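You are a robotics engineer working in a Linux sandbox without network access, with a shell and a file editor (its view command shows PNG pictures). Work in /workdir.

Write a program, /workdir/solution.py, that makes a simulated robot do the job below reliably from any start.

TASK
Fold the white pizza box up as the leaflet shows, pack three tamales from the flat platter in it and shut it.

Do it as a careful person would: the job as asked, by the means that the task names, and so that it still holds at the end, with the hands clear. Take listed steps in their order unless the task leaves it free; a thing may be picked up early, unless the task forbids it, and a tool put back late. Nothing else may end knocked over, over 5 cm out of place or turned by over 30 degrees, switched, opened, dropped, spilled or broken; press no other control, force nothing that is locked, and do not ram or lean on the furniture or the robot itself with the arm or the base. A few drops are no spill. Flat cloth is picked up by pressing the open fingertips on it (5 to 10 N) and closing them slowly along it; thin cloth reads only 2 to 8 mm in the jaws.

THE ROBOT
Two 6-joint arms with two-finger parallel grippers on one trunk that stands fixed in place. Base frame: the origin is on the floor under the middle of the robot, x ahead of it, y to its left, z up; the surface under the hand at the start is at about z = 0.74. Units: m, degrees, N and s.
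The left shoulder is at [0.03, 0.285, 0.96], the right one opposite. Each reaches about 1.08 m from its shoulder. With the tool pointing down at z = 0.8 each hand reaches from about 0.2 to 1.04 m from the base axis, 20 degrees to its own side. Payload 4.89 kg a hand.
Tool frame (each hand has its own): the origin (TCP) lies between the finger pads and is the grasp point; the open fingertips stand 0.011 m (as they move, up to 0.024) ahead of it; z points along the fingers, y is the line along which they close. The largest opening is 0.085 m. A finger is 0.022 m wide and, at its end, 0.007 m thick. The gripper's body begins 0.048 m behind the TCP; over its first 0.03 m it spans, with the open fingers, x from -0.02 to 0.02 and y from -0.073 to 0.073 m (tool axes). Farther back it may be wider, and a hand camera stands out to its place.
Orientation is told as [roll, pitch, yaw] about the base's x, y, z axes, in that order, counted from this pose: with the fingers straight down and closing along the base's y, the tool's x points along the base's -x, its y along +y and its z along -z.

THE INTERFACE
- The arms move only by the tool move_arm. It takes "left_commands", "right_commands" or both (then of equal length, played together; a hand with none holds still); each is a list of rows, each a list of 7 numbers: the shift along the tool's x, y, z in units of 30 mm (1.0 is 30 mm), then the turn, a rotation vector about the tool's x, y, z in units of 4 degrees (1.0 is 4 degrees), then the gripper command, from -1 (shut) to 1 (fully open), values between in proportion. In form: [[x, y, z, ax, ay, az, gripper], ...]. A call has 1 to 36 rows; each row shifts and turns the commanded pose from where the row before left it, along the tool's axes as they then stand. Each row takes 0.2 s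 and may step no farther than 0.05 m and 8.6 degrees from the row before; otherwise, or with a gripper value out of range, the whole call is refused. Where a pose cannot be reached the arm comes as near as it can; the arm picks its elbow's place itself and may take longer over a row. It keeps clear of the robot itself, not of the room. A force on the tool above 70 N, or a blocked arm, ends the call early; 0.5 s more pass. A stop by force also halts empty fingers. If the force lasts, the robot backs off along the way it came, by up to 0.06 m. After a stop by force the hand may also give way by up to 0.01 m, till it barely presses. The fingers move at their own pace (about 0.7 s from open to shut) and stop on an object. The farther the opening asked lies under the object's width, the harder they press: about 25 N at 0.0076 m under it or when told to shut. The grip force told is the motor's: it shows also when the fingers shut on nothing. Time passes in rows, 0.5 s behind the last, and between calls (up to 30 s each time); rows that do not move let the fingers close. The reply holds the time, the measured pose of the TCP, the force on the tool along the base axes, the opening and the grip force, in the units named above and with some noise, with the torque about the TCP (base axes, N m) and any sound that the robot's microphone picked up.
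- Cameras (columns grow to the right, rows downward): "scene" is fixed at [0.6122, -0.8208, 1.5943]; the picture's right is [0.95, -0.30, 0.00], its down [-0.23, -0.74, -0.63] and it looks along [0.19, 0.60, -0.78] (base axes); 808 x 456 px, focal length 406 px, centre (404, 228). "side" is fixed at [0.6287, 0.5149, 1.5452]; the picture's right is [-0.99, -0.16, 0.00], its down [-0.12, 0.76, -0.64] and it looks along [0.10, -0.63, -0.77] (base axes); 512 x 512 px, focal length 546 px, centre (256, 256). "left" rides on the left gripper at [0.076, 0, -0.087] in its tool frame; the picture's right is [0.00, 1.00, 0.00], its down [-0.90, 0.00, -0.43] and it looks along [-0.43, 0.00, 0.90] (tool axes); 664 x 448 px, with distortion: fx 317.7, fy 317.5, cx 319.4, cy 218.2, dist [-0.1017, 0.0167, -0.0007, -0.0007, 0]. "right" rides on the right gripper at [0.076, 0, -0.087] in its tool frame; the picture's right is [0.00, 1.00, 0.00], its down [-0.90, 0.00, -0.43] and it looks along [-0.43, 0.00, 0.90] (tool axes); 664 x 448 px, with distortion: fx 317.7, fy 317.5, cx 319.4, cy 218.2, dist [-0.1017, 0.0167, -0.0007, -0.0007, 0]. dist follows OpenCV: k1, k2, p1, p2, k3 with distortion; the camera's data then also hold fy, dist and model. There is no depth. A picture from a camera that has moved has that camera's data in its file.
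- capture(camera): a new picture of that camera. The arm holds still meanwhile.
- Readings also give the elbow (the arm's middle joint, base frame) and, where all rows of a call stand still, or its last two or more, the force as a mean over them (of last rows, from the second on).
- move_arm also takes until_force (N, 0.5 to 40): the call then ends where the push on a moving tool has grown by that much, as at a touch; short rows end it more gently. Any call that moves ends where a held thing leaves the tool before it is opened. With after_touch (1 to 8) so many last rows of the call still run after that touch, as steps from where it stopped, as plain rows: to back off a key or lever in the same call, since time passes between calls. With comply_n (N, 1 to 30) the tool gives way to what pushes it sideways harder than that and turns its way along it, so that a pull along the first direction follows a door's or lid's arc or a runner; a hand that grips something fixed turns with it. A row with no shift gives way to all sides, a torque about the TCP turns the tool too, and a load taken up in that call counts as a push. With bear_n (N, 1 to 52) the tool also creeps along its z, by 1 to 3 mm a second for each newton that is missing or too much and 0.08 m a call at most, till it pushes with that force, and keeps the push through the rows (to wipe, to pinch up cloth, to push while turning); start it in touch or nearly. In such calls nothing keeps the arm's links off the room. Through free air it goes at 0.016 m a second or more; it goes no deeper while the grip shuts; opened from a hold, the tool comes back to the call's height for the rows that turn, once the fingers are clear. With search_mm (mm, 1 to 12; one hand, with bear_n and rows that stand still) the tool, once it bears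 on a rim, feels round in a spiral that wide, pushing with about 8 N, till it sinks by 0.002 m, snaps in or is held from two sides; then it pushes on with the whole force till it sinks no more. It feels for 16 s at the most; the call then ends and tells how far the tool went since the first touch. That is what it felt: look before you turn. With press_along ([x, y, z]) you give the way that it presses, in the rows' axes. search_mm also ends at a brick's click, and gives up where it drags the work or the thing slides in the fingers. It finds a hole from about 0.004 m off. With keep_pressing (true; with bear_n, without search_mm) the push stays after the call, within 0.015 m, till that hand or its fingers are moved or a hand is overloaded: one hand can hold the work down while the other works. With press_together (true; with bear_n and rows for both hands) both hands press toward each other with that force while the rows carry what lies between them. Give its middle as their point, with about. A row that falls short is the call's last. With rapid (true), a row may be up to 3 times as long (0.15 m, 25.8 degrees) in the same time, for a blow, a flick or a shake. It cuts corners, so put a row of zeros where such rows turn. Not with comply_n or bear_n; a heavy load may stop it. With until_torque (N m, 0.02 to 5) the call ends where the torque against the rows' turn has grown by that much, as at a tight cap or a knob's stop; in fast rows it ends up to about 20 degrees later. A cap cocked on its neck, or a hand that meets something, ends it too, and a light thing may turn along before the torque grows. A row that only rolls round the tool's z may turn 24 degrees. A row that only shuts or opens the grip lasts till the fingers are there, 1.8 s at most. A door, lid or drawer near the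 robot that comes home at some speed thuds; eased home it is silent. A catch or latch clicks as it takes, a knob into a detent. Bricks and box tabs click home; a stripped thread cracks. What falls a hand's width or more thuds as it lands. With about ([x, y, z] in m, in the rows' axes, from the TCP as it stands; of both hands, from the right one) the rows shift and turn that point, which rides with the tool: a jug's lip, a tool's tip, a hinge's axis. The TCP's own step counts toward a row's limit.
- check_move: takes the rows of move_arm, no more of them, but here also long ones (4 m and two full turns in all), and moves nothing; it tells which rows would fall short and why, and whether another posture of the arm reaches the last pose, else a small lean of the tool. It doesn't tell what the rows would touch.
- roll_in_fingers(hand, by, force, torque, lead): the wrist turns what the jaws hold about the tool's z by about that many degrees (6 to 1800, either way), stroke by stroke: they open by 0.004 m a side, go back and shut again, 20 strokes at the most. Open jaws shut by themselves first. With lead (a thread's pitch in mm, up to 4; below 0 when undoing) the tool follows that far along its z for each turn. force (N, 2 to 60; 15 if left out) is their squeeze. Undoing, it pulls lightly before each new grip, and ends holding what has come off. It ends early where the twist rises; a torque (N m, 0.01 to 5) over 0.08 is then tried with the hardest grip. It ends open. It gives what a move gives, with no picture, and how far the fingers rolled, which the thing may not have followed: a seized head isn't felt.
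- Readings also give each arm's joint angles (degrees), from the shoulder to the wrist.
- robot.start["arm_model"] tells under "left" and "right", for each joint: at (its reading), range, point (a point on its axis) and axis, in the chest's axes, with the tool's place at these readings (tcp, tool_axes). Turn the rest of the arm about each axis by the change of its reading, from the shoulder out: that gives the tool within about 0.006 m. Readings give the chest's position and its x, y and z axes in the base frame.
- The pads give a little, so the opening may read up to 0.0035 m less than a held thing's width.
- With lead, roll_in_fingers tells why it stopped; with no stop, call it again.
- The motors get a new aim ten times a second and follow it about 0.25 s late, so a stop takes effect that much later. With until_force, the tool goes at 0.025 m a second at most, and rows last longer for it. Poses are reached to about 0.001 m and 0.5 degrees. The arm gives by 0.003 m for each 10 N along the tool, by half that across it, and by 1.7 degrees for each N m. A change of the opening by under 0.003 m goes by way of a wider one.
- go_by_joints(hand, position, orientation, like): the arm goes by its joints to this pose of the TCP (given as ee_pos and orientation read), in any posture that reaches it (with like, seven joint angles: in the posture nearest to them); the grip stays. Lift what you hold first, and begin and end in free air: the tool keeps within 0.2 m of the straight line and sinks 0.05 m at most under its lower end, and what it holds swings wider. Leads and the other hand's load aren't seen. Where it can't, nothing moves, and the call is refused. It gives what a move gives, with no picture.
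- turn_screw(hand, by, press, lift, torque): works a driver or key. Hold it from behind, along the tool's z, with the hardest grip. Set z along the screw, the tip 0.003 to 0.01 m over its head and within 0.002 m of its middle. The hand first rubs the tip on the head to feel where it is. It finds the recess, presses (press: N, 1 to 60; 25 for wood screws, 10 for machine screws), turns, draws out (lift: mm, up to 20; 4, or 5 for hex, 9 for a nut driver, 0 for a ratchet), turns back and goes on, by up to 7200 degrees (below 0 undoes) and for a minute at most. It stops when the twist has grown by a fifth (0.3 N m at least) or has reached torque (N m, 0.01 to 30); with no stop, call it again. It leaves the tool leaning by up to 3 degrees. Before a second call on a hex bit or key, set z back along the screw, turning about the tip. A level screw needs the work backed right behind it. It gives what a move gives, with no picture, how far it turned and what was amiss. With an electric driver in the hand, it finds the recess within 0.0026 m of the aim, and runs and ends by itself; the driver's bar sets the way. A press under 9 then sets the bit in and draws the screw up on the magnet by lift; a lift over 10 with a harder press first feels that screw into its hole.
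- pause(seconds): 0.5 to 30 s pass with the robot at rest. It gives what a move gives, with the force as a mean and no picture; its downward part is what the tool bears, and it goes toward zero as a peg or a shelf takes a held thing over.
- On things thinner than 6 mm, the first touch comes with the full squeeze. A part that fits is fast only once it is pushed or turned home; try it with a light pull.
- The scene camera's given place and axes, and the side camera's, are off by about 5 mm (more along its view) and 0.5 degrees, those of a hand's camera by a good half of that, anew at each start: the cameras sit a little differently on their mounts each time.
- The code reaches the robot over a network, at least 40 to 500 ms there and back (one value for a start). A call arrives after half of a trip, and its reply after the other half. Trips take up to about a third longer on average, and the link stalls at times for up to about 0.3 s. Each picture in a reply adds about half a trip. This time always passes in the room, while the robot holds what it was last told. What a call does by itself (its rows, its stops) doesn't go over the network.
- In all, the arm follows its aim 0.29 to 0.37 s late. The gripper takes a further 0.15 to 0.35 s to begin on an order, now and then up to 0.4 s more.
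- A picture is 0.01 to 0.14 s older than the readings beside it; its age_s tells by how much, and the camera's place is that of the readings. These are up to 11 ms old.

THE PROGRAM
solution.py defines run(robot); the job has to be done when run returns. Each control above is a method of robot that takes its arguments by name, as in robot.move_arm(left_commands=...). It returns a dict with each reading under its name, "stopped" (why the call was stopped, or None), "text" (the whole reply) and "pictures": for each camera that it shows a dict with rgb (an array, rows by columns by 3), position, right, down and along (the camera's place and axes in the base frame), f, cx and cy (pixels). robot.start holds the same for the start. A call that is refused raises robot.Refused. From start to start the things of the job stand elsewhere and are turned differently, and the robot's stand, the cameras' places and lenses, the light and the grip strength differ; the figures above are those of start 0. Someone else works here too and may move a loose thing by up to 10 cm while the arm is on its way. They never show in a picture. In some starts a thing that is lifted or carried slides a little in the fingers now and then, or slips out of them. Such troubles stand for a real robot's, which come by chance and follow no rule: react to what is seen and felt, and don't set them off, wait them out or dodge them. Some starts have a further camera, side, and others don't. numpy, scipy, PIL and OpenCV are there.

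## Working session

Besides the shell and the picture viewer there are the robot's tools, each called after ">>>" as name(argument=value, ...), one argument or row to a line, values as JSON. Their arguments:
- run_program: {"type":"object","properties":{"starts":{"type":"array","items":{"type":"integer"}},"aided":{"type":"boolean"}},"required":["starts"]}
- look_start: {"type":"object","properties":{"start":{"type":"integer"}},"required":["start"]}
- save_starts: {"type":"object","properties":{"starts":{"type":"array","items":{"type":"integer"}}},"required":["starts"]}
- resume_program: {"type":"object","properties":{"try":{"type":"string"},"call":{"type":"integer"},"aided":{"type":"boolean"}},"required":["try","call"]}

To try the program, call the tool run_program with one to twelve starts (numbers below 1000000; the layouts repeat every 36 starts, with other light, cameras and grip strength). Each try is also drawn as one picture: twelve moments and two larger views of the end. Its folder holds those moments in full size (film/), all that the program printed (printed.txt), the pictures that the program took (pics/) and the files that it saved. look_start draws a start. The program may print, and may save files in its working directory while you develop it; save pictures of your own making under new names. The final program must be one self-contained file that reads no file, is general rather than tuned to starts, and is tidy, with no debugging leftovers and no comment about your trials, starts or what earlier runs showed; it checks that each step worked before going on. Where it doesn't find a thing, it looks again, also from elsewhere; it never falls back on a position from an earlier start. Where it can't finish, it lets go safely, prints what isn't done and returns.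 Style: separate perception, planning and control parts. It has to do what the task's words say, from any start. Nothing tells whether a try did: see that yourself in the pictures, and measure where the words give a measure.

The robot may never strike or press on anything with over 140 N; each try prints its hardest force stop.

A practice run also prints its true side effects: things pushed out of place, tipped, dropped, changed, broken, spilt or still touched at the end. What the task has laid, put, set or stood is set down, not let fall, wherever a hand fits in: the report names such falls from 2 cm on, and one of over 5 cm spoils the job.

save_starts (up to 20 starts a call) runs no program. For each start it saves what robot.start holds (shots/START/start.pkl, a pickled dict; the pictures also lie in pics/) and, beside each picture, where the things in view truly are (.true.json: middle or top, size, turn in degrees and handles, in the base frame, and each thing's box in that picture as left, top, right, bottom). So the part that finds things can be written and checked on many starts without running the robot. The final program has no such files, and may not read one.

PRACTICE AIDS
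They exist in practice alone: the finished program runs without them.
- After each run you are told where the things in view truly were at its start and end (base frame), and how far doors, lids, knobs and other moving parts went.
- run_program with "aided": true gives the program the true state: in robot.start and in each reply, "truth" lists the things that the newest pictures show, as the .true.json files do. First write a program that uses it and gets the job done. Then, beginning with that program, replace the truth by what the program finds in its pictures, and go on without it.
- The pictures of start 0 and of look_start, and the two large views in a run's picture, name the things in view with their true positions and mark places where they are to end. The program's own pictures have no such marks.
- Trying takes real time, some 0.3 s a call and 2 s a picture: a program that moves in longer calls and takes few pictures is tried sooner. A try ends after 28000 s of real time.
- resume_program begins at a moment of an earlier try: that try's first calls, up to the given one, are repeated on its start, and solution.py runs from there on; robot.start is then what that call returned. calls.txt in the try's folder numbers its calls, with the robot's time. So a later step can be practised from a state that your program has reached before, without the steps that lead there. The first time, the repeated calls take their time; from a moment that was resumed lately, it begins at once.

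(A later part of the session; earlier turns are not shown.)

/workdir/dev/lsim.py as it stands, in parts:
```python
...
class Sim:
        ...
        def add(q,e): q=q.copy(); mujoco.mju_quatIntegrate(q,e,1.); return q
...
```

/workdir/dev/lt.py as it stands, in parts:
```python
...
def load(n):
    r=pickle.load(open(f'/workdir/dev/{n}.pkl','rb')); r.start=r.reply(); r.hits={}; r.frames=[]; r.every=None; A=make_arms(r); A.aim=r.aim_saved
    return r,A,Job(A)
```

```bash
cd /workdir; cat dev/job.py; cat dev/e14.py; cat dev/devkit.py; cat mk.py lg.sh
```

```text
STIFF=1.65
def slack(h,pose):
    p,R=pose[:2]
    sg=1 if h=='left' else -1; W=p-R[:,2]*0.242-np.array([0.06,0.42*sg,0.96]); r=np.hypot(W[0],W[1])
    a=np.arctan2(W[1],W[0])+sg*np.arcsin(0.1333/r); n=np.array([-np.sin(a),np.cos(a),0]); d=np.array([np.cos(a),np.sin(a),0])
    x=np.cross(n,R[:,2]); x/=np.linalg.norm(x); x*=np.sign(x@d); P=W-0.0997*x
    return 1000*(0.8172-np.hypot(P@d,P[2]))
def reach_lean(B,h,make,lean=(0,0)):
    to=B.local([0.06,0.42 if h=='left' else -0.42,0.74])[:2]; to=unit(to-B.local(make(lean)[0][0])[:2])
    for extra in range(0,31,3):
        l=np.array(lean)+to*extra
        if min(slack(h,p) for p in make(l))>10: return l
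    raise Trouble('reach')
def low(B,u,v,z,lean,camera,opening=0.):
    """pose whose lowest fingertip corner is at height z"""
    R=B.hand(u,v,z,lean,camera)[1]
    return B.hand(u,v,z+11*abs(R[2,0])+(7+opening/2)*abs(R[2,1]),lean,camera,opening)
class Job:
    def __init__(s,A): s.A=A; s.see()
    def see(s):
        s.B=truebox(s.A.reading); s.near=1 if s.B.axes[0,0]<0 else -1; return s.B
    def at_end(s,e): return 'right' if e*s.near>0 else 'left'
    def go(s,h,*poses,step=45.,exact=False,**kw): return s.A.move({h:list(poses)},step,(h,) if exact else (),**kw)
    def holder(s,h,v,lean,u=0):
        B=s.B; e=np.sign(lean); l=reach_lean(B,h,lambda l:[low(B,u,v,z,l,(0,e)) for z in(80,-20)],(0,lean))
        return lambda z=None,force=0,du=0: low(B,u+du,v,CARD-force/STIFF if z is None else z,l,(0,e))
    def press(s,h,H,force):
        s.go(h,H(8),exact=True); s.go(h,H(force=force*0.7),step=2.5); f=s.A.force(h)[2]
        p=s.A.raised(h,-np.clip((force-f)/2.2,-5,8)); s.go(h,p,step=1.5); return p
    def drag(s,c,yaw):
        A=s.A; B=s.see(); dy=wrap(yaw-B.yaw); m=s.near
        P=lambda B,z:{'left':low(B,0,-110*m,z,(10*m,-20*m),(m,0)),'right':low(B,0,110*m,z,(0,5*m),(m,0))}
        seq=lambda *Ps:{h:[p[h] for p in Ps] for h in HANDS}
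        A.move(seq(P(B,70),P(B,15)),exact=HANDS); A.move(seq(P(B,-7)),8); tell(A,'press')
        n=int(max(np.linalg.norm(np.array(c)-B.origin[:2])/0.008,abs(dy)/2))+1
        Bs=[Frame(B.origin+(np.array([*c,0.74])-B.origin)*t,B.yaw+dy*t) for t in np.linspace(0,1,n+1)[1:]]
        A.move(seq(*[P(b,-7) for b in Bs+Bs[-1:]])); tell(A,'dragged')
        A.move(seq(P(Bs[-1],10),P(Bs[-1],80)),exact=HANDS); tell(A,'up')
    deep=-2; pw=7
    def edge_lift(s,h,P,width,deep,bite=8,top=56,step=3):
        A=s.A; s.see(); r=width-bite
        s.go(h,P(width+7,12),step=30); s.go(h,P(width+4,deep),P(r,deep),step=3)
        tell(A,f'push {deep} z={1000*(A.measured(h)[0][2]-0.74)-24:.1f}')
        s.go(h,*[P(r*cosd(a),deep+r*sind(a)) for a in np.linspace(0,top,9)[1:]],step=step); tell(A,'lift')
        return np.linalg.norm(A.force(h))>2
    def flank(s,side,first,hinge,width,vh,over,hold=5):
        A=s.A; B=s.see(); m=s.near; tip=min(32,width-15); rr=tip+2
        P=lambda u,z,dv=35: s.B.hand(side*(hinge+u+11),vh+m*dv,z,camera=(m,0))
        H=s.holder('left',vh,-28*m)
        if first: A.move({'left':[H(80),H(12)],'right':[P(width+7,80),P(width+7,12)]},exact=HANDS)
        else: s.go('right',P(width+7,80),P(width+7,12),exact=True)
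        if first: s.press('left',H,26)
        for k in range(4):
            ok=s.edge_lift('right',P,width,deep=-6 if side*m>0 and k<2 else s.deep)
            s.go('right',P(width-12,width-7,50),P(width+10,28,70),P(width+6,3,70),step=25); tell(A,'rel')
            if ok: break
        B=s.see()
        arc=lambda b:P(rr*cosd(b)+1.5*sind(b),1.5+rr*sind(b)-1.5*cosd(b),70)
        s.go('right',*[P(width*cosd(a)+1.5*sind(a),np.clip(width*sind(a)-15,3,tip),70) for a in range(20,91,10)],*[arc(b) for b in np.linspace(90,over,8)[1:]])
        A.wait(hold); tell(A,'held')
        s.go("right",arc(140),arc(120),arc(100),P(24,40,70),P(34,80,70)); tell(A,'rel')
        if not first: s.go('left',H(8),H(80))
    def sides(s,over=161):
        for i,side in enumerate((1,-1)): s.flank(side,i==0,SIDE_HINGE,SIDE_WIDTH,-35*s.near,over)
    def wings(s,over=144):
        for i,side in enumerate((1,-1)): s.flank(side,i==0,WING_HINGE,WING_WIDTH,238-35*s.near,over)
    ez=9
    def ear_path(s,side,e,peak,lean):
        out=[]; hu=87.5
        for phi in list(np.arange(-20,peak-8,20))+[peak,120,100,80,60]:
            n=np.array([cosd(phi),sind(phi)]); t=np.array([-sind(phi),cosd(phi)])
            c=np.array([hu,88.1])+t*42+n*(1.5+11*abs(n[0])+9*abs(n[1])+(18 if phi==-20 else 0))
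            k=np.clip((phi-100)/40,0,1); l=lean+(0,0); l[0]+=k*(-side*max(0,10+side*l[0]))
            out.append((np.array([side*c[0],e*c[1]])-np.tan(np.radians(l))*12*(1-k),22+(s.ez-22)*k,l))
        f=lambda o,z=None:s.B.hand(*o[0],z or o[1],o[2],(s.near,0))
        return [f(out[0],80),f(out[0])]+[f(o) for o in out]+[f(out[-1],80)]
    def ears(s,e,peak=165):
        A=s.A; B=s.see(); push,hold=s.at_end(e),s.at_end(-e); H=s.holder(hold,-15*e,-24*e)
        for side in (1,-1):
            ws=s.ear_path(side,e,peak,reach_lean(B,push,lambda l:s.ear_path(side,e,peak,np.array(l,float))))
            if side==1:
                A.move({hold:[H(80)],push:ws[:1]},exact=HANDS); s.press(hold,H,14)
            s.go(push,*ws[:-5],*ws[-6:-5]*5,step=30); tell(A,'ear')
            s.go(push,*ws[-5:]); tell(A,'rel')
        s.go(hold,H(8),H(80))
    def front_up(s):
        A=s.A; B=s.see(); L=FRONT_LENGTH; push,hold=s.at_end(-1),s.at_end(1); H=s.holder(hold,15,24)
        P=lambda d,z: s.B.hand(0,-(91.6+d+11),z,camera=(0,-1))
        A.move({push:[P(L+7,80),P(L+7,12)],hold:[H(80),H(12)]}); s.press(hold,H,26)
        for k in range(4):
            ok=s.edge_lift(push,P,L,s.deep,5.5,54,4)
            s.go(push,P(L-22,L*0.75),P(L+12,60),step=30); tell(A,'rel')
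            if ok: break
    def roll(s):
        A=s.A; B=s.see(); L=FRONT_LENGTH; push=s.at_end(-1); cam=(s.near,0)
        F=lambda v,z,w=45: B.hand(35*s.near,v-(w/2+7),z,camera=cam,opening=w)
        def U(a,rho,lean,w):
            p=np.array([-91.6-rho*cosd(a),rho*sind(a)])+(w/2+7)*np.array([-cosd(lean),-sind(lean)])
            return B.hand(35*s.near,*p,(0,-lean),cam,w)
        s.go(push,U(28,L+28,20,0),U(6,L+12,40,0))
        s.go(push,*[U(a,np.interp(a,(7,45,89),(92,92,100)),np.interp(a,(45,89),(40,0)),np.interp(a,(35,75),(0,45))) for a in (7,12,18,24,30,36,42,48,54,60,66,72,78,84,89)],step=15)
        s.go(push,F(-93,105),step=2); tell(A,'up')
        R=lambda t:F(-93+(53-t*.2)*sind(t),55+(53-t*.2)*cosd(t)+1.5*sind(t))
        for ts in ((10,20,30),(40,50,60),(70,80,90)): s.go(push,*map(R,ts),step=4); tell(A,f'roll{ts[-1]}')
        for vz in (((-58,50),(-59,44)),((-61,38),(-63,30))): s.go(push,*[F(*p) for p in vz],step=4); tell(A,f'roll{vz[-1]}')
    def pinch(s):
        A=s.A; B=s.see(); push,hold=s.at_end(-1),s.at_end(1); m=s.near; cam=(m,0)
        G=lambda w,z,B=B: B.hand(35*m,-88.2,z,camera=cam,opening=w)
        T=lambda z,v=-86: B.hand(-62*m,v,z,(-5*m,29),(0,1))
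        for k in range(3):
            s.go(push,G(36,24),G(34,19),G(30,17),G(30,17),step=4)
            s.go(push,*[G(w,z) for w,z in ((26,18),(22,19.5),(18,21),(14,22.5),(10,24),(4,24)) for _ in range(2)],step=4); tell(A,f'pinch {A.opening(push):.1f}')
            if A.opening(push)>12 and k<2: continue
            if A.aim[hold][0][2]<0.80: s.go(hold,A.raised(hold,25),step=10); s.go(hold,T(95,15))
            s.go(hold,T(80),T(68),exact=True); tell(A,'over')
            ok=False
            for z,zz in ((52,24),(45,21),(39,18),(33,15)):
                A.move({hold:[T(z)],push:[G(s.pw,zz)]},{hold:2,push:1}); tell(A,f'press{z} {A.opening(push):.1f}')
                if ok: break
                ok='heard' in A.reading
            s.zz=zz
            s.go(hold,T(68),step=8)
            if ok: break
        s.go(hold,T(90),T(110,40),B.hand(0,200,120,(0,10),(0,1))); tell(A,'off')
    def shift(s,c,yaw):
        A=s.A; m=s.near; hd=s.at_end(-1); N=Frame([*c,0.74],yaw); G=lambda w,z: N.hand(35*m,-88.2,z,camera=(m,0),opening=w)
        s.go(hd,G(4,s.zz+1),step=12); s.go(hd,*[G(40,s.zz+1)]*3,G(40,110)); tell(A,'carried')
    def flap(s,over=170,hold=4):
        A=s.A; B=s.see(); W=FLAP_WIDTH; push,hd=s.at_end(1),s.at_end(-1); H=s.holder(hd,215,-28)
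        P=lambda d,z: s.B.hand(0,FLAP_HINGE+d+11,z,camera=(0,1))
        A.move({push:[P(W+7,80),P(W+7,12)],hd:[H(80),H(12)]}); s.press(hd,H,28)
        for k in range(4):
            ok=s.edge_lift(push,P,W,s.deep)
            s.go(push,P(W-12,W-7),P(W+10,28),P(W+6,3),step=25); tell(A,'rel')
            if ok: break
        s.see(); tip=30; rr=32; arc=lambda b:P(rr*cosd(b)+1.5*sind(b),1.5+rr*sind(b)-1.5*cosd(b))
        s.go(push,*[P(W*cosd(a)+1.5*sind(a),np.clip(W*sind(a)-15,3,tip)) for a in range(20,91,10)],*[arc(b) for b in np.linspace(90,over,9)[1:]])
        A.wait(hold); tell(A,'held')
        s.go(push,*[arc(b) for b in (150,130,110,90,70) if b<over],P(34,40),P(44,80)); tell(A,'rel')
        s.go(hd,H(8),H(80))
    def lid_up(s):
        A=s.A; B=s.see(); push,hd=s.at_end(1),s.at_end(-1); m=s.near
        G=lambda w,z: B.hand(-30*m,-88.2,z,camera=(m,0),opening=w)
        def C(t,w,back=0):
            d=np.array([cosd(t),sind(t)]); a=45-t
            p=np.array([91.6,1.5])+d*(148+min(1.5,t/6))+np.array([-d[1],d[0]])*24+back*np.array([sind(a),cosd(a)])
            return B.hand(82*m,*p,(0,a),(0,1),w)
        A.move({hd:[G(40,90),G(40,28)],push:[C(0,40,90),C(0,40)]},exact=HANDS); A.move({hd:[G(0,28)]*4,push:[C(0,0)]*4}); tell(A,f'grip {A.opening(push):.1f}')
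        s.go(push,*[C(t,0) for t in range(4,73,4)],step=12); tell(A,'lifted')
        s.go(push,*[C(t,0) for t in range(66,33,-6)],*[C(34,40)]*4,C(34,40,70),step=30); tell(A,'rel')
    def on_lid(s,bw,lid,rho,lean=40):
        t=bw+lid; n=np.array([sind(t),-cosd(t)])
        p=np.array([91.6,1.5])+53*np.array([cosd(bw),sind(bw)])+rho*np.array([cosd(t),sind(t)])+n*(1.5+11*abs(sind(t-90-(90-lean))))
        return s.B.hand(0,*p,(0,lean),(0,1))
    def lid_over(s,back=84):
        A=s.A; B=s.see(); push,hd=s.at_end(1),s.at_end(-1); cam=(s.near,0)
        P=lambda v,z: B.hand(0,v,z,(0,40),(0,1))
        s.go(push,P(300,230),P(360,140),P(335,30))
        s.go(push,*[s.on_lid(a,0,150+a/9) for a in range(12,91,6)],step=25); tell(A,'back up')
        s.go(push,*[s.on_lid(90,t,160-t/4) for t in range(5,36,5)],step=15); tell(A,'lid35')
        G=lambda w,z,v=-88.2: B.hand(-30*s.near,v,z,camera=cam,opening=w)
        s.go(hd,G(36,28),G(36,28),G(36,28),G(36,66,-92),G(36,70,-200))
        for t0,t1 in ((35,55),(55,70),(70,76),(76,82),(82,90)):
            s.go(push,*[s.on_lid(np.interp(t,(35,65,82,90),(90,back,back,90)),t+90-np.interp(t,(35,65,82,90),(90,back,back,90)),150) for t in np.arange(t0+2,t1+.1,2)],step=6); tell(A,f'lid{t1}')
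            if np.linalg.norm(A.force(push))>15: raise Trouble('lid jam')
    def carry(s,c,yaw):
        A=s.A; B=s.see(); hd=s.at_end(-1); cam=(s.near,0); G=lambda B,w,z: B.hand(0,-88.2,z,camera=cam,opening=w); N=Frame([*c,0.74],yaw)
        s.go(hd,G(B,40,110),G(B,40,28),exact=True); s.go(hd,*[G(B,0,28)]*4)
        s.go(hd,G(N,0,28),step=12,exact=True); s.go(hd,*[G(N,40,28)]*3,G(N,40,110)); tell(A,'carried')
    def pack(s,tams):
        A=s.A; h='left'
        for (c,yaw),v in zip(tams,(-42,10,62)):
            yaw=wrap(2*(yaw-180))/2+180; T=Frame([*c[:2],0.74],yaw)
            l=reach_lean(T,h,lambda l:[T.hand(0,0,z,l,(1,0),40) for z in (15,90)]); K=lambda z,w:T.hand(0,0,z,l,(1,0),w)
            s.go(h,K(110,60),K(50,60)); s.go(h,K(17,60),step=15,exact=True); s.go(h,*[(K(17,38)[0],K(17,38)[1],0)]*4); tell(A,f'grip {A.opening(h):.1f} {A.reading["left_grip_force"]}')
            s.go(h,A.raised(h,80),step=20); A.wait(1); tell(A,f'up {A.opening(h):.1f}')
            w=A.opening(h); B=s.see(); Q=lambda z,o:(*B.hand(0,v,z,l*s.near,(s.near,0),w)[:2],o)
            s.go(h,Q(95,0),step=30); s.go(h,Q(20,0),step=12,exact=True); t=s.go(h,Q(6,0),step=2,until_force=3); tell(A,f'down {t} {B.local(A.measured(h)[0]).round(1)}')
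            p,R,_=A.aim[h]; s.go(h,*[(p,R,w+7)]*4); s.go(h,A.raised(h,30),step=6); s.go(h,A.raised(h,70)); tell(A,'left')
            log([(s.B.local(t['centre']).round(0),t['yaw']) for t in A.reading['truth'] if t['name']=='tamale'])
def run(robot):
    A=make_arms(robot); J=Job(A); k=variant('d')%4; wing,flap,J.ez,J.pw=((163,172,9,7),(160,172,9,8.5),(166,176,12,7),(163,176,9,5))[k]
    try:
        J.drag((0.66,-0.195),178); J.sides(); J.ears(1); J.ears(-1); J.front_up(); J.roll(); J.pinch()
        if angles(A.reading).get('WT',90)<80: raise Trouble('not locked')
        J.shift((0.675,-0.115),180); J.wings(wing); J.flap(flap)
        J.go('right',J.B.hand(0,350,150,(0,10),camera=(0,1)))
        J.pack([((0.725,0.111),137),((0.78,0.162),131),((0.835,0.214),136)])
        J.lid_up(); J.lid_over()
        for r in (150,150): J.go('right',A.raised('right',-3),step=2); tell(A,'press')
        A.robot.capture(camera='scene'); A.robot.capture(camera='left')
        for d in (8,10,20,80): J.go('right',A.raised('right',d),step=10); tell(A,'off')
        A.wait(3); tell(A)
    except Trouble as e: tell(A,'TROUBLE'); log(e)

SH={'right side':'RS','left side':'LS','right front ear':'RF','left front ear':'LF','right back ear':'RB','left back ear':'LB','front wall':'FW','wall top':'WT','inner wall':'IW','back wall':'BW','lid':'LID','right lid wing':'RW','left lid wing':'LW','lid flap':'FL'}
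PIV={'right side':(86.5,0),'left side':(-86.5,0),'front wall':(0,-91.6),'back wall':(0,91.6)}
LOG=[]; NCALL=[0]; STATES={}; ECHO=False
def truebox(r):
    T={t['name'][16:]:t for t in r['truth'] if t['name'].startswith('white pizza box')}
    a=[(0,0)];b=[T['']['centre'][:2]]
    for n,uv in PIV.items():
        if n in T: a.append(uv); b.append(T[n]['pivot'][:2])
    a=np.array(a)/1000; b=np.array(b); y0=np.radians(T['']['yaw'])
    H=(a-a.mean(0)).T@(b-b.mean(0))+0.01*np.array([[np.cos(y0),np.sin(y0)],[0,0]])
    y=np.arctan2(H[0,1]-H[1,0],H[0,0]+H[1,1]); R=np.array([[np.cos(y),-np.sin(y)],[np.sin(y),np.cos(y)]])
    return Frame([*(b.mean(0)-R@a.mean(0)),0.74],np.degrees(y))
def angles(r): return {SH[t['name'][16:]]:t['now'] for t in r.get('truth',[]) if t['name'][16:] in SH}
def log(*a):
    s=' '.join(map(str,a)); LOG.append(s)
    if ECHO: print(s)
    else: open('log.txt','a').write(s+'\n')
def tell(A,tag=''):
    r=A.reading; an=angles(r); o=[f'{k}={an[k]:.0f}' for k in SH.values() if k in an and abs(an[k])>1.5]
    b=[f"{t['centre'][0]*1000:.0f},{t['centre'][1]*1000:.0f},{t['yaw']:.0f}"+(f",t{t['tilt']}" if t['tilt'] else '') for t in r.get('truth',[]) if t['name']=='white pizza box']
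    f=lambda h:','.join(f'{x:.0f}' if abs(x)>3 else f'{x:.1f}' for x in r[h+'_ft_force'])
    snd=[f'{k}:{v}' for k,v in r.items() if 'sound' in k or 'heard' in k or 'microphone' in k]
    log(f"#{NCALL[0]} {r['time_s']:.0f}s [{tag}]",*b,*o,'|L',f('left'),'|R',f('right'),*snd)
class Spy:
    def __init__(s,r): s._r=r; s.start=r.start; s.Refused=r.Refused
    def __getattr__(s,k):
        def f(**kw):
            r=getattr(s._r,k)(**kw); NCALL[0]+=1
            ex={a:b for a,b in r.items() if isinstance(b,(str,list)) and b and not a.startswith(('left_','right_','chest','text','truth','left joints','right joints'))}
            if ex: log(f'#{NCALL[0]}',str(ex)[:160])
            return r
        return f
_move=Arms.move; _adopt=Arms.adopt; RESID=[]
def _m(s,*a,**k):
    try: return _move(s,*a,**k)
    finally:
        STATES[NCALL[0]]={h:(v[0].tolist(),v[1].tolist(),float(v[2])) for h,v in s.aim.items()}
        if not ECHO: open('states.txt','a').write(repr((NCALL[0],STATES[NCALL[0]]))+'\n')
def _a(s,h):
    p,R=s.measured(h)
    if not ECHO: open('resid.txt','a').write(f"{NCALL[0]} {h} {np.round((p-s.aim[h][0])*1000,1)} {np.round(Rotation.from_matrix(R@s.aim[h][1].T).as_rotvec(degrees=True),2)}\n")
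    _adopt(s,h)
Arms.move=_m; Arms.adopt=_a
RESUME=None
def make_arms(robot):
    A=Arms(Spy(robot))
    if RESUME:
        NCALL[0]=RESUME[0]; A.aim={h:(np.array(v[0]),np.array(v[1]),v[2]) for h,v in RESUME[1].items()}
        for h in HANDS:
            d=(A.measured(h)[0]-A.aim[h][0])*1000; log('resume',h,d.round(1))
            if np.linalg.norm(d)>5 and np.linalg.norm(A.force(h))<4: A.adopt(h)
    return A

def variant(tag):
    import os
    for k in range(99):
        try: os.mkdir(f'/tmp/var_{tag}_{k}'); log('variant',k); return k
        except FileExistsError: pass
#!/usr/bin/env python3
"""mk.py [try:call] files... -> solution.py"""
import sys,glob,py_compile
a=sys.argv[1:]; res=''
if ':' in a[0]:
    t,c=a.pop(0).split(':'); S={}
    for l in open(f'/workdir/runs/{t}/states.txt'): k,v=eval(l); S[k]=v
    k=max(k for k in S if k<=int(c)); res=f'\nRESUME={(int(c),S[k])!r}\n'
open('/workdir/solution.py','w').write(''.join(open(f).read() for f in a)+res); py_compile.compile('/workdir/solution.py',doraise=True)
#!/bin/bash
sed -E 's/RS=(89|90) LS=(89|90) (RF=(89|90) )?(LF=(89|90) )?//; s/FW=(89|90) WT=(90|91|92) IW=(88|89|90) //' runs/$1/log.txt
```

```bash
cd /workdir; ls runs | tail -20; ls runs/027_start72; tail -50 runs/027_start72/log.txt; ls start0 start0/pics; cat shots/0/pics/*scene.true.json | head -c 7000
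```

```text
019_start0
020_start0
021_start0
022_start0
023_start0
024_start0
024_start36
024_start72
025_start0
025_start108
025_start36
025_start72
026_start0
026_start108
026_start36
026_start72
027_start0
027_start108
027_start36
027_start72
calls.txt
film
film.png
log.txt
pics
printed.txt
resid.txt
solution.py
states.txt
#85 207s [push -6 z=-5.9] 681,-120,-180 RS=89 LS=89 RB=89 LB=84 WT=91 IW=89 |L 4,1.7,21 |R -13,-3,3.0
#86 210s [lift] 682,-120,-180 RS=89 LS=89 RB=89 LB=84 WT=91 IW=89 RW=51 |L 6,1.1,21 |R -11,-2.0,5
#87 212s [rel] 682,-120,-180 RS=89 LS=89 RB=89 LB=84 WT=91 IW=89 RW=22 |L 5,1.7,22 |R -1.1,0.1,-0.1
#89 221s [held] 682,-120,-180 RS=89 LS=89 RB=89 LB=84 WT=91 IW=89 RW=159 |L 6,0.9,22 |R -2.8,-0.4,4
#90 224s [rel] 682,-120,-180 RS=89 LS=89 RB=89 LB=84 WT=91 IW=89 RW=93 |L 5,0.2,21 |R -0.4,0.6,0.5
#93 230s [push -2 z=0.1] 680,-120,180 RS=89 LS=89 RB=89 LB=84 IW=89 RW=93 |L -4,3,23 |R 12,-2.0,1.1
#94 234s [lift] 680,-120,180 RS=89 LS=89 RB=89 LB=84 WT=90 IW=89 RW=93 LW=49 |L -4,3,23 |R 13,-3,6
#95 236s [rel] 680,-120,180 RS=89 LS=89 RB=89 LB=84 IW=89 RW=93 LW=20 |L -4,4,23 |R 0.2,-0.3,0.7
#97 245s [held] 680,-120,180 RS=89 LS=89 RB=89 LB=84 WT=90 IW=89 RW=93 LW=156 |L -3,2.8,24 |R 1.0,1.2,4
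#98 248s [rel] 680,-120,180 RS=89 LS=89 RB=89 LB=84 WT=90 IW=89 RW=93 LW=91 |L -4,2.5,22 |R 0.4,-0.8,0.9
#105 263s [push -2 z=0.1] 681,-120,180 RS=89 LS=89 RB=89 LB=84 WT=90 IW=89 RW=93 LW=91 |L -6,8,24 |R -1.1,-18,2.4
#106 267s [lift] 681,-119,180 RS=89 LS=89 RB=89 LB=84 WT=90 IW=89 RW=93 LW=91 FL=53 |L -4,9,25 |R -5,-17,15
#107 268s [rel] 681,-120,180 RS=89 LS=89 RB=89 LB=84 WT=90 IW=89 RW=93 LW=91 FL=22 |L -4,8,24 |R -0.8,-0.6,0.7
#109 277s [held] 681,-120,180 RS=89 LS=89 RB=89 LB=84 WT=90 IW=89 RW=93 LW=91 FL=172 |L -4,8,24 |R 1.3,0.0,2.9
#110 279s [rel] 681,-120,180 RS=89 LS=89 RB=89 LB=84 WT=90 IW=89 RW=93 LW=91 FL=100 |L -4,9,24 |R -0.4,-0.3,-0.2
#116 290s [grip 37.3 39.8] 681,-120,180 LS=89 RF=90 LF=90 FW=90 WT=90 IW=89 RW=93 LW=91 FL=100 |L -0.7,0.0,1.2 |R 0.4,0.7,0.5
#118 292s [up 37.3] 681,-120,180 LS=89 RF=90 LF=90 FW=90 WT=90 IW=89 RW=93 LW=91 FL=100 |L -0.7,0.3,0.0 |R 0.0,-0.4,0.4
#121 {'stopped': "stopped in row 7 (left hand): the force on the tool changed by as much as was asked; the commanded pose now lies on the row's line, as far along as
#121 299s [down True [  0.7 -41.3  35.3]] 681,-120,180 RS=89 LS=89 RF=90 LF=90 RB=89 LB=84 FW=90 WT=90 IW=89 FL=100 |L 0.6,0.6,0.0 |R -1.2,1.0,-0.7
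#124 304s [left] 681,-119,180 RS=89 LS=89 RF=90 LF=90 RB=89 LB=84 FW=90 WT=90 IW=89 FL=100 |L -0.1,0.3,-0.5 |R -0.8,0.5,-0.6
[(array([ -0., -42.,  14.]), 180.0), (array([-154., -334.,   19.]), 136.0), (array([ -99., -282.,   19.]), 131.0)]
#127 311s [grip 37.2 38.6] 681,-119,180 LS=89 RF=90 LF=90 FW=90 WT=90 IW=89 RW=93 LW=91 FL=100 |L -0.3,0.2,0.0 |R -0.8,-0.1,-0.2
#129 314s [up 37.2] 681,-119,180 RF=90 LF=90 FW=90 WT=90 IW=89 RW=93 LW=91 FL=100 |L 0.6,-0.4,-0.1 |R -0.7,0.3,0.2
#132 {'stopped': "stopped in row 7 (left hand): the force on the tool changed by as much as was asked; the commanded pose now lies on the row's line, as far along as
#132 321s [down True [-0.2  9.8 33.9]] 681,-119,180 RS=89 LS=89 RF=90 LF=90 RB=89 LB=84 FW=90 WT=90 IW=89 FL=100 |L 0.3,-0.3,0.3 |R -0.3,-0.1,-0.9
#135 326s [left] 681,-119,180 RS=89 LS=89 RF=90 LF=90 RB=89 LB=84 FW=90 WT=90 IW=89 FL=100 |L -0.7,-0.8,-0.8 |R -1.2,-0.2,0.2
[(array([  1., -48.,  14.]), -180.0), (array([-1., 10., 14.]), -180.0), (array([-154., -333.,   19.]), 136.0)]
#138 333s [grip 37.3 39.9] 681,-119,180 LF=90 LB=84 FW=90 WT=90 IW=89 RW=93 LW=91 FL=100 |L -0.6,-0.2,1.2 |R -0.1,0.2,-0.2
#140 336s [up 37.3] 681,-119,180 LF=90 LB=84 FW=90 WT=90 IW=89 RW=93 LW=91 FL=100 |L 0.6,-0.8,-1.4 |R 0.5,0.0,0.2
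#143 {'stopped': "stopped in row 7 (left hand): the force on the tool changed by as much as was asked; the commanded pose now lies on the row's line, as far along as
#143 344s [down True [-0.8 62.2 34.4]] 681,-119,180 RS=89 LS=89 RF=90 LF=90 RB=89 LB=84 FW=90 WT=90 IW=89 FL=100 |L 0.5,0.6,0.5 |R 0.0,-0.6,0.8
#146 349s [left] 681,-119,180 RS=89 LS=89 RF=90 LF=90 RB=89 LB=84 FW=90 WT=90 IW=89 FL=100 |L -0.2,-1.0,0.1 |R -0.5,0.3,0.0
[(array([  1., -48.,  14.]), -180.0), (array([-1.,  8., 14.]), -180.0), (array([-1., 62., 14.]), 180.0)]
#149 356s [grip 2.8] 681,-118,180 RS=89 LS=89 RF=90 LF=90 FW=90 WT=90 IW=90 RW=90 FL=100 |L -0.4,-0.9,0.2 |R 0.4,0.3,0.6
#150 361s [lifted] 682,-117,180,t1 RS=89 LS=89 RF=90 LF=90 RB=89 FW=90 WT=90 IW=90 LID=4 RW=90 FL=100 |L 0.2,1.8,0.3 |R -0.7,-2.1,-2.5
#151 364s [rel] 682,-118,-180 RS=89 LS=89 RF=90 LF=90 LB=84 FW=90 WT=90 IW=90 RW=90 FL=100 |L 0.0,0.3,0.7 |R 0.0,0.7,-0.2
#153 370s [back up] 682,-118,-180 RS=89 LS=89 RF=90 LF=90 FW=90 WT=90 IW=90 LID=10 RW=90 LW=91 FL=100 |L -0.5,-0.3,0.3 |R 0.4,-0.7,0.4
#154 372s [lid35] 682,-118,-180 RS=89 LS=89 RF=90 LF=90 FW=90 WT=90 IW=90 LID=34 RW=90 LW=91 FL=100 |L -1.2,1.0,0.9 |R -0.3,0.6,1.1
#156 377s [lid55] 682,-118,-180 LS=89 RF=90 LF=90 FW=90 WT=89 IW=91 LID=54 RW=90 LW=91 FL=100 |L -0.1,0.5,0.0 |R -0.8,0.1,0.4
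#157 379s [lid70] 682,-118,-180 RS=89 RF=90 LF=90 FW=90 WT=89 IW=91 LID=68 RW=90 LW=91 FL=100 |L -0.4,0.0,0.3 |R 0.3,0.5,-0.2
#158 381s [lid76] 682,-118,-180 RS=89 LS=89 RF=90 LF=90 FW=90 WT=89 IW=91 LID=76 RW=90 LW=91 FL=100 |L 0.4,-0.4,0.5 |R -0.2,-0.6,0.3
#159 382s [lid82] 682,-118,-180 RS=89 LS=89 RF=90 LF=90 FW=90 WT=89 IW=91 LID=81 RW=90 LW=91 FL=100 |L 0.0,-0.8,0.0 |R 0.7,-0.1,1.1
#160 384s [lid90] 682,-118,-180 RS=89 LS=89 RF=90 LF=90 FW=90 WT=89 IW=91 LID=90 RW=90 LW=91 FL=100 |L 0.0,0.7,0.8 |R 0.2,0.1,1.1
#161 385s [press] 682,-118,-180 RS=89 LS=89 RF=90 LF=90 FW=90 WT=89 IW=91 LID=90 RW=90 LW=91 FL=100 |L 1.0,-0.5,0.4 |R -0.1,0.4,1.2
#162 386s [press] 682,-118,-180 RS=89 LS=89 RF=90 LF=90 FW=90 WT=89 IW=91 LID=92 RW=90 LW=91 FL=100 |L 0.2,0.0,0.3 |R -0.5,0.6,0.7
#165 387s [off] 682,-118,-180 RS=90 LS=89 RF=90 LF=90 FW=90 WT=89 IW=91 LID=89 RW=90 LW=91 FL=100 |L 0.1,-0.2,0.6 |R 0.2,0.3,0.6
#166 388s [off] 682,-118,-180 RS=90 LS=89 RF=90 LF=90 FW=90 WT=89 IW=91 LID=86 RW=90 LW=91 FL=100 |L 0.0,0.2,0.1 |R -0.5,-0.2,0.9
#167 389s [off] 682,-118,-180 RS=89 LS=89 RF=90 LF=90 FW=90 WT=89 IW=91 LID=81 RW=90 LW=91 FL=100 |L 0.8,0.5,-0.7 |R 0.2,-0.7,0.2
#168 391s [off] 682,-118,-180 RS=89 RF=90 LF=90 FW=90 WT=89 IW=91 LID=54 RW=90 LW=91 FL=100 |L -1.1,0.6,-0.7 |R 0.4,0.5,-0.8
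#169 395s [] 682,-118,-180 RS=89 RF=90 LF=90 FW=90 WT=89 IW=91 LID=54 RW=90 LW=91 FL=100 |L -0.5,-0.2,0.7 |R -0.5,0.3,-0.7
start0:
pics

start0/pics:
000_left.json
000_left.png
000_right.json
000_right.png
000_scene.json
000_scene.png
000_side.json
000_side.png
{"time_s": 0.0, "things": [{"name": "white pizza box", "centre": [0.751, -0.257, 0.741], "size": [0.173, 0.183, 0.003], "yaw": -171.0, "tilt": 0, "foot_top_z": [0.74, 0.743], "box": [348, 222, 442, 301]}, {"name": "tamale", "centre": [0.725, 0.111, 0.759], "size": [0.12, 0.039, 0.023], "yaw": 137.0, "tilt": 0, "foot_top_z": [0.748, 0.771], "box": [331, 152, 370, 172]}, {"name": "white pizza box inside", "top": [0.751, -0.258, 0.743], "size": [0.146, 0.146], "yaw": -171.0}, {"name": "tamale", "centre": [0.835, 0.214, 0.759], "size": [0.12, 0.039, 0.023], "yaw": 136.0, "tilt": 0, "foot_top_z": [0.748, 0.771], "box": [359, 125, 395, 143]}, {"name": "tamale", "centre": [0.78, 0.162, 0.759], "size": [0.12, 0.039, 0.023], "yaw": 131.0, "tilt": 0, "foot_top_z": [0.748, 0.771], "box": [346, 137, 383, 158]}, {"name": "white pizza box right side", "centre": [0.639, -0.274, 0.741], "moves": "turns", "axis": [-0.15, 0.99, 0.0], "pivot": [0.665, -0.27, 0.741], "now": 0.0, "shut_open": [90.0, 0.0], "box": [330, 246, 376, 309]}, {"name": "white pizza box right back ear", "centre": [0.657, -0.39, 0.741], "handles": [[0.665, -0.412, 0.741]], "moves": "turns", "axis": [-0.99, -0.15, 0.0], "pivot": [0.652, -0.361, 0.741], "now": 0.0, "shut_open": [90.0, 0.0], "box": [357, 301, 386, 329]}, {"name": "white pizza box right front ear", "centre": [0.621, -0.158, 0.741], "handles": [[0.622, -0.135, 0.741]], "moves": "turns", "axis": [0.99, 0.15, 0.0], "pivot": [0.625, -0.187, 0.741], "now": -0.0, "shut_open": [90.0, 0.0], "box": [325, 230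, 347, 253]}, {"name": "flat platter", "centre": [0.78, 0.162, 0.744], "size": [0.15, 0.22, 0.008], "yaw": 133.0, "tilt": 0, "foot_top_z": [0.74, 0.748], "box": [325, 124, 402, 181]}, {"name": "white pizza box back wall", "centre": [0.769, -0.373, 0.741], "moves": "turns", "axis": [-0.99, -0.15, 0.0], "pivot": [0.765, -0.347, 0.741], "now": -0.0, "shut_open": [90.0, 0.0], "box": [377, 273, 453, 320]}, {"name": "white pizza box front wall", "centre": [0.733, -0.14, 0.741], "moves": "turns", "axis": [0.99, 0.15, 0.0], "pivot": [0.737, -0.166, 0.741], "now": -0.0, "shut_open": [90.0, 0.0], "box": [341, 208, 408, 245]}, {"name": "white pizza box right lid wing", "centre": [0.685, -0.504, 0.741], "handles": [[0.671, -0.519, 0.741]], "moves": "turns", "axis": [-0.15, 0.99, 0.0], "pivot": [0.705, -0.498, 0.741], "now": 0.0, "shut_open": [90.0, 0.0], "box": [380, 321, 423, 389]}, {"name": "white pizza box wall top", "centre": [0.728, -0.11, 0.741], "moves": "turns", "axis": [0.99, 0.15, 0.0], "pivot": [0.729, -0.114, 0.741], "now": -0.0, "shut_open": [90.0, 0.0], "box": [341, 207, 398, 230]}, {"name": "white pizza box inner wall", "centre": [0.724, -0.081, 0.741], "handles": [[0.721, -0.063, 0.741]], "moves": "turns", "axis": [0.99, 0.15, 0.0], "pivot": [0.728, -0.107, 0.741], "now": -0.0, "shut_open": [90.0, 0.0], "box": [336, 195, 397, 228]}, {"name": "white pizza box lid", "centre": [0.786, -0.485, 0.741], "moves": "turns", "axis": [-0.99, -0.15, 0.0], "pivot": [0.773, -0.399, 0.741], "now": 0.0, "shut_open": [90.0, 0.0], "box": [388, 291, 492, 390]}, {"name": "white pizza box left side", "centre": [0.863, -0.239, 0.741], "moves": "turns", "axis": [0.15, -0.99, 0.0], "pivot": [0.836, -0.243, 0.741], "now": 0.0, "shut_open": [90.0, 0.0], "box": [409, 215, 459, 272]}]}
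```

View /workdir/start0/pics/000_side.png

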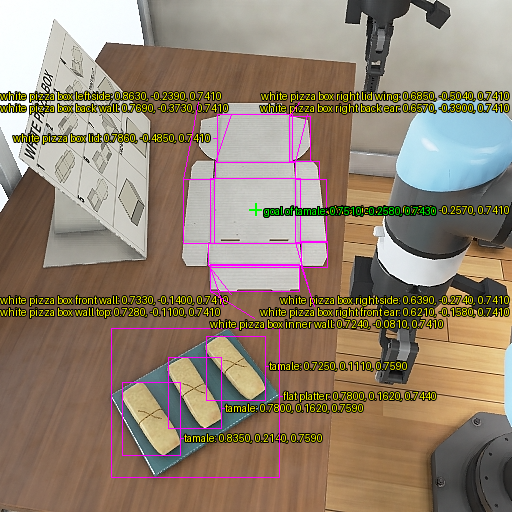

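```bash
cd /workdir; ls dev dev/*.png pics 2>/dev/null | head -100; ls runs/027_start72/film runs/027_start72/pics; tail -15 runs/027_start72/calls.txt; cat runs/027_start72/printed.txt | head
```

```text
dev:
base.py
devkit.py
e1.py
e10.py
e11.py
e12.py
e13.py
e14.py
e2.py
e3.py
e4.py
e5.py
e6.py
e7.py
e8.py
e9.py
edges.py
geo.py
job.py
kin.py
layouts.pkl
lsim.py
lt.py
mont.py
rect.py
s1.pkl
s2.pkl
s3.pkl
s4.pkl
s5.pkl
s6.pkl
steps.py
sv.py
t1.py
t2.py
t3.py
t4.py
t5.py
t6.py
t7.py

pics:
a.png
all0.png
all1.png
all2.png
l002.png
l004.png
l007.png
l009.png
r.png
runs/027_start72/film:
00_0s.png
01_22s.png
02_42s.png
03_66s.png
04_91s.png
05_115s.png
06_148s.png
07_175s.png
08_224s.png
09_279s.png
10_329s.png
11_395s.png

runs/027_start72/pics:
000_left.json
000_left.png
000_right.json
000_right.png
000_scene.json
000_scene.png
000_side.json
000_side.png
201_scene.json
201_scene.png
202_left.json
202_left.png
155 374.5 s move_arm
156 377.2 s move_arm
157 379.3 s move_arm
158 380.7 s move_arm
159 382.0 s move_arm
160 383.5 s move_arm
161 384.6 s move_arm
162 385.6 s move_arm
163 385.7 s capture
164 385.8 s capture
165 386.7 s move_arm
166 387.8 s move_arm
167 389.1 s move_arm
168 391.4 s move_arm
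169 394.9 s pause
```

View /workdir/runs/027_start72/film.png

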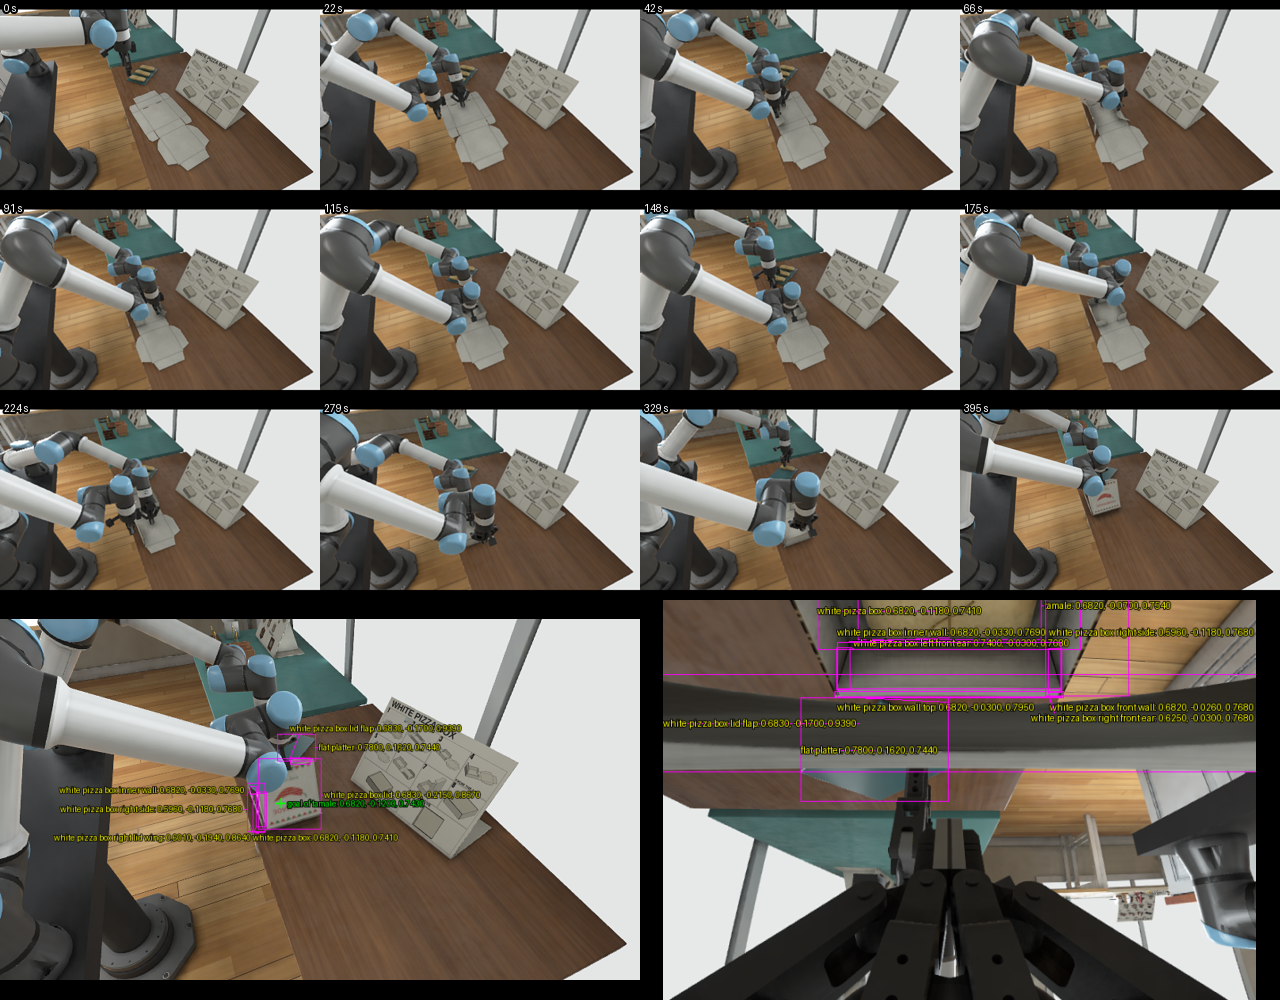

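View /workdir/pics/l009.png

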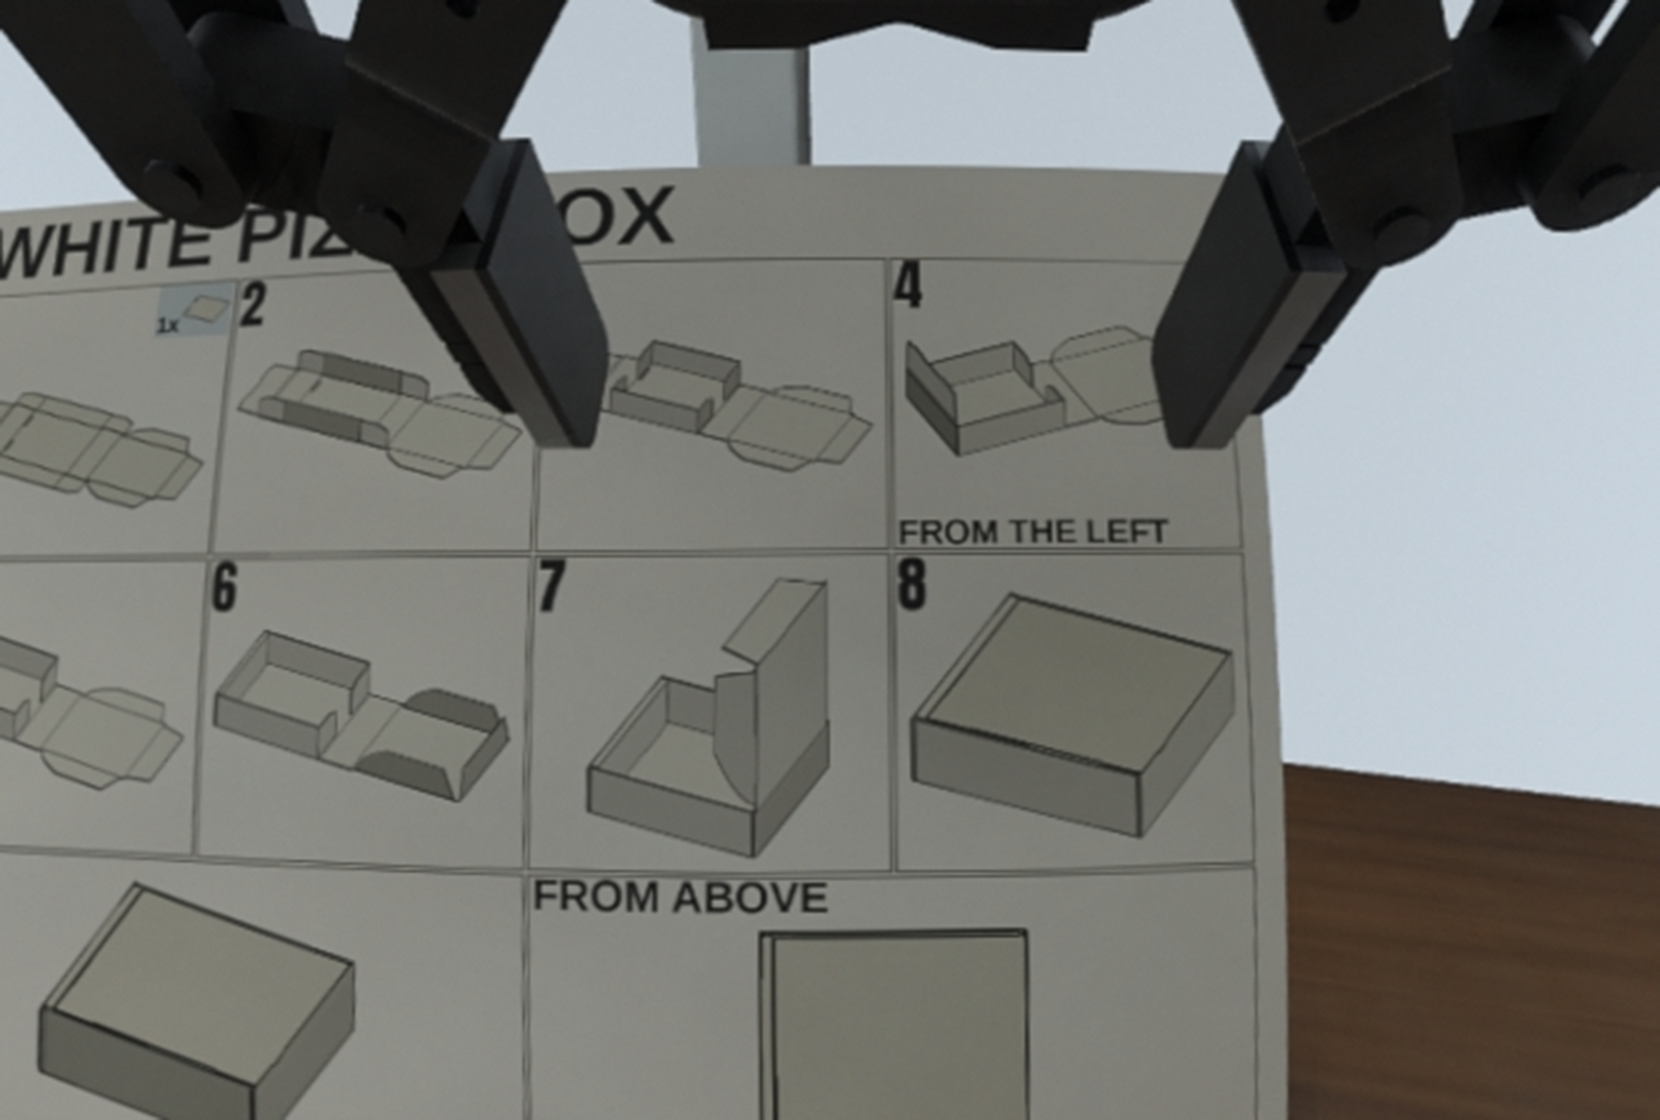

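```bash
cd /workdir; cat dev/lt.py dev/t6.py; python3 - <<'E'
import json,glob
S=set()
for s in range(36):
    for f in glob.glob(f'shots/{s}/pics/*.true.json'):
        for t in json.load(open(f))['things']:
            if 'size' in t: S.add((t['name'],tuple(t['size']),tuple(t.get('foot_top_z',()))))
for x in sorted(S): print(x)
E
```

```text
import sys,time,pickle; sys.path.insert(0,'/workdir/dev')
from lsim import Sim
for _f in ('src/a_geometry.py','src/d_control.py','dev/devkit.py','dev/job.py'): exec(open('/workdir/'+_f).read())
ECHO=True
def save(r,A,n): r.aim_saved=A.aim; r.save(f'/workdir/dev/{n}.pkl')
def load(n):
    r=pickle.load(open(f'/workdir/dev/{n}.pkl','rb')); r.start=r.reply(); r.hits={}; r.frames=[]; r.every=None; A=make_arms(r); A.aim=r.aim_saved
    return r,A,Job(A)
exec(open('/workdir/dev/lt.py').read())
r,A,J=load('s6'); r.lock_front(); r.m.body('base').mass[0]+=0.2
r.views=[(-20,15,(0,90,110),0.75)]; r.every=2.5
J.lid_up(); J.lid_over(); print(r.hits); J.go('right',A.raised('right',120),step=10); tell(A); r.snap(); r.frames=r.frames[-12:]; r.film('pics/a.png')
('flat platter', (0.15, 0.22, 0.008), (0.74, 0.748))
('tamale', (0.12, 0.039, 0.023), (0.748, 0.771))
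('white pizza box', (0.173, 0.183, 0.003), (0.74, 0.743))
('white pizza box inside', (0.146, 0.146), ())
```

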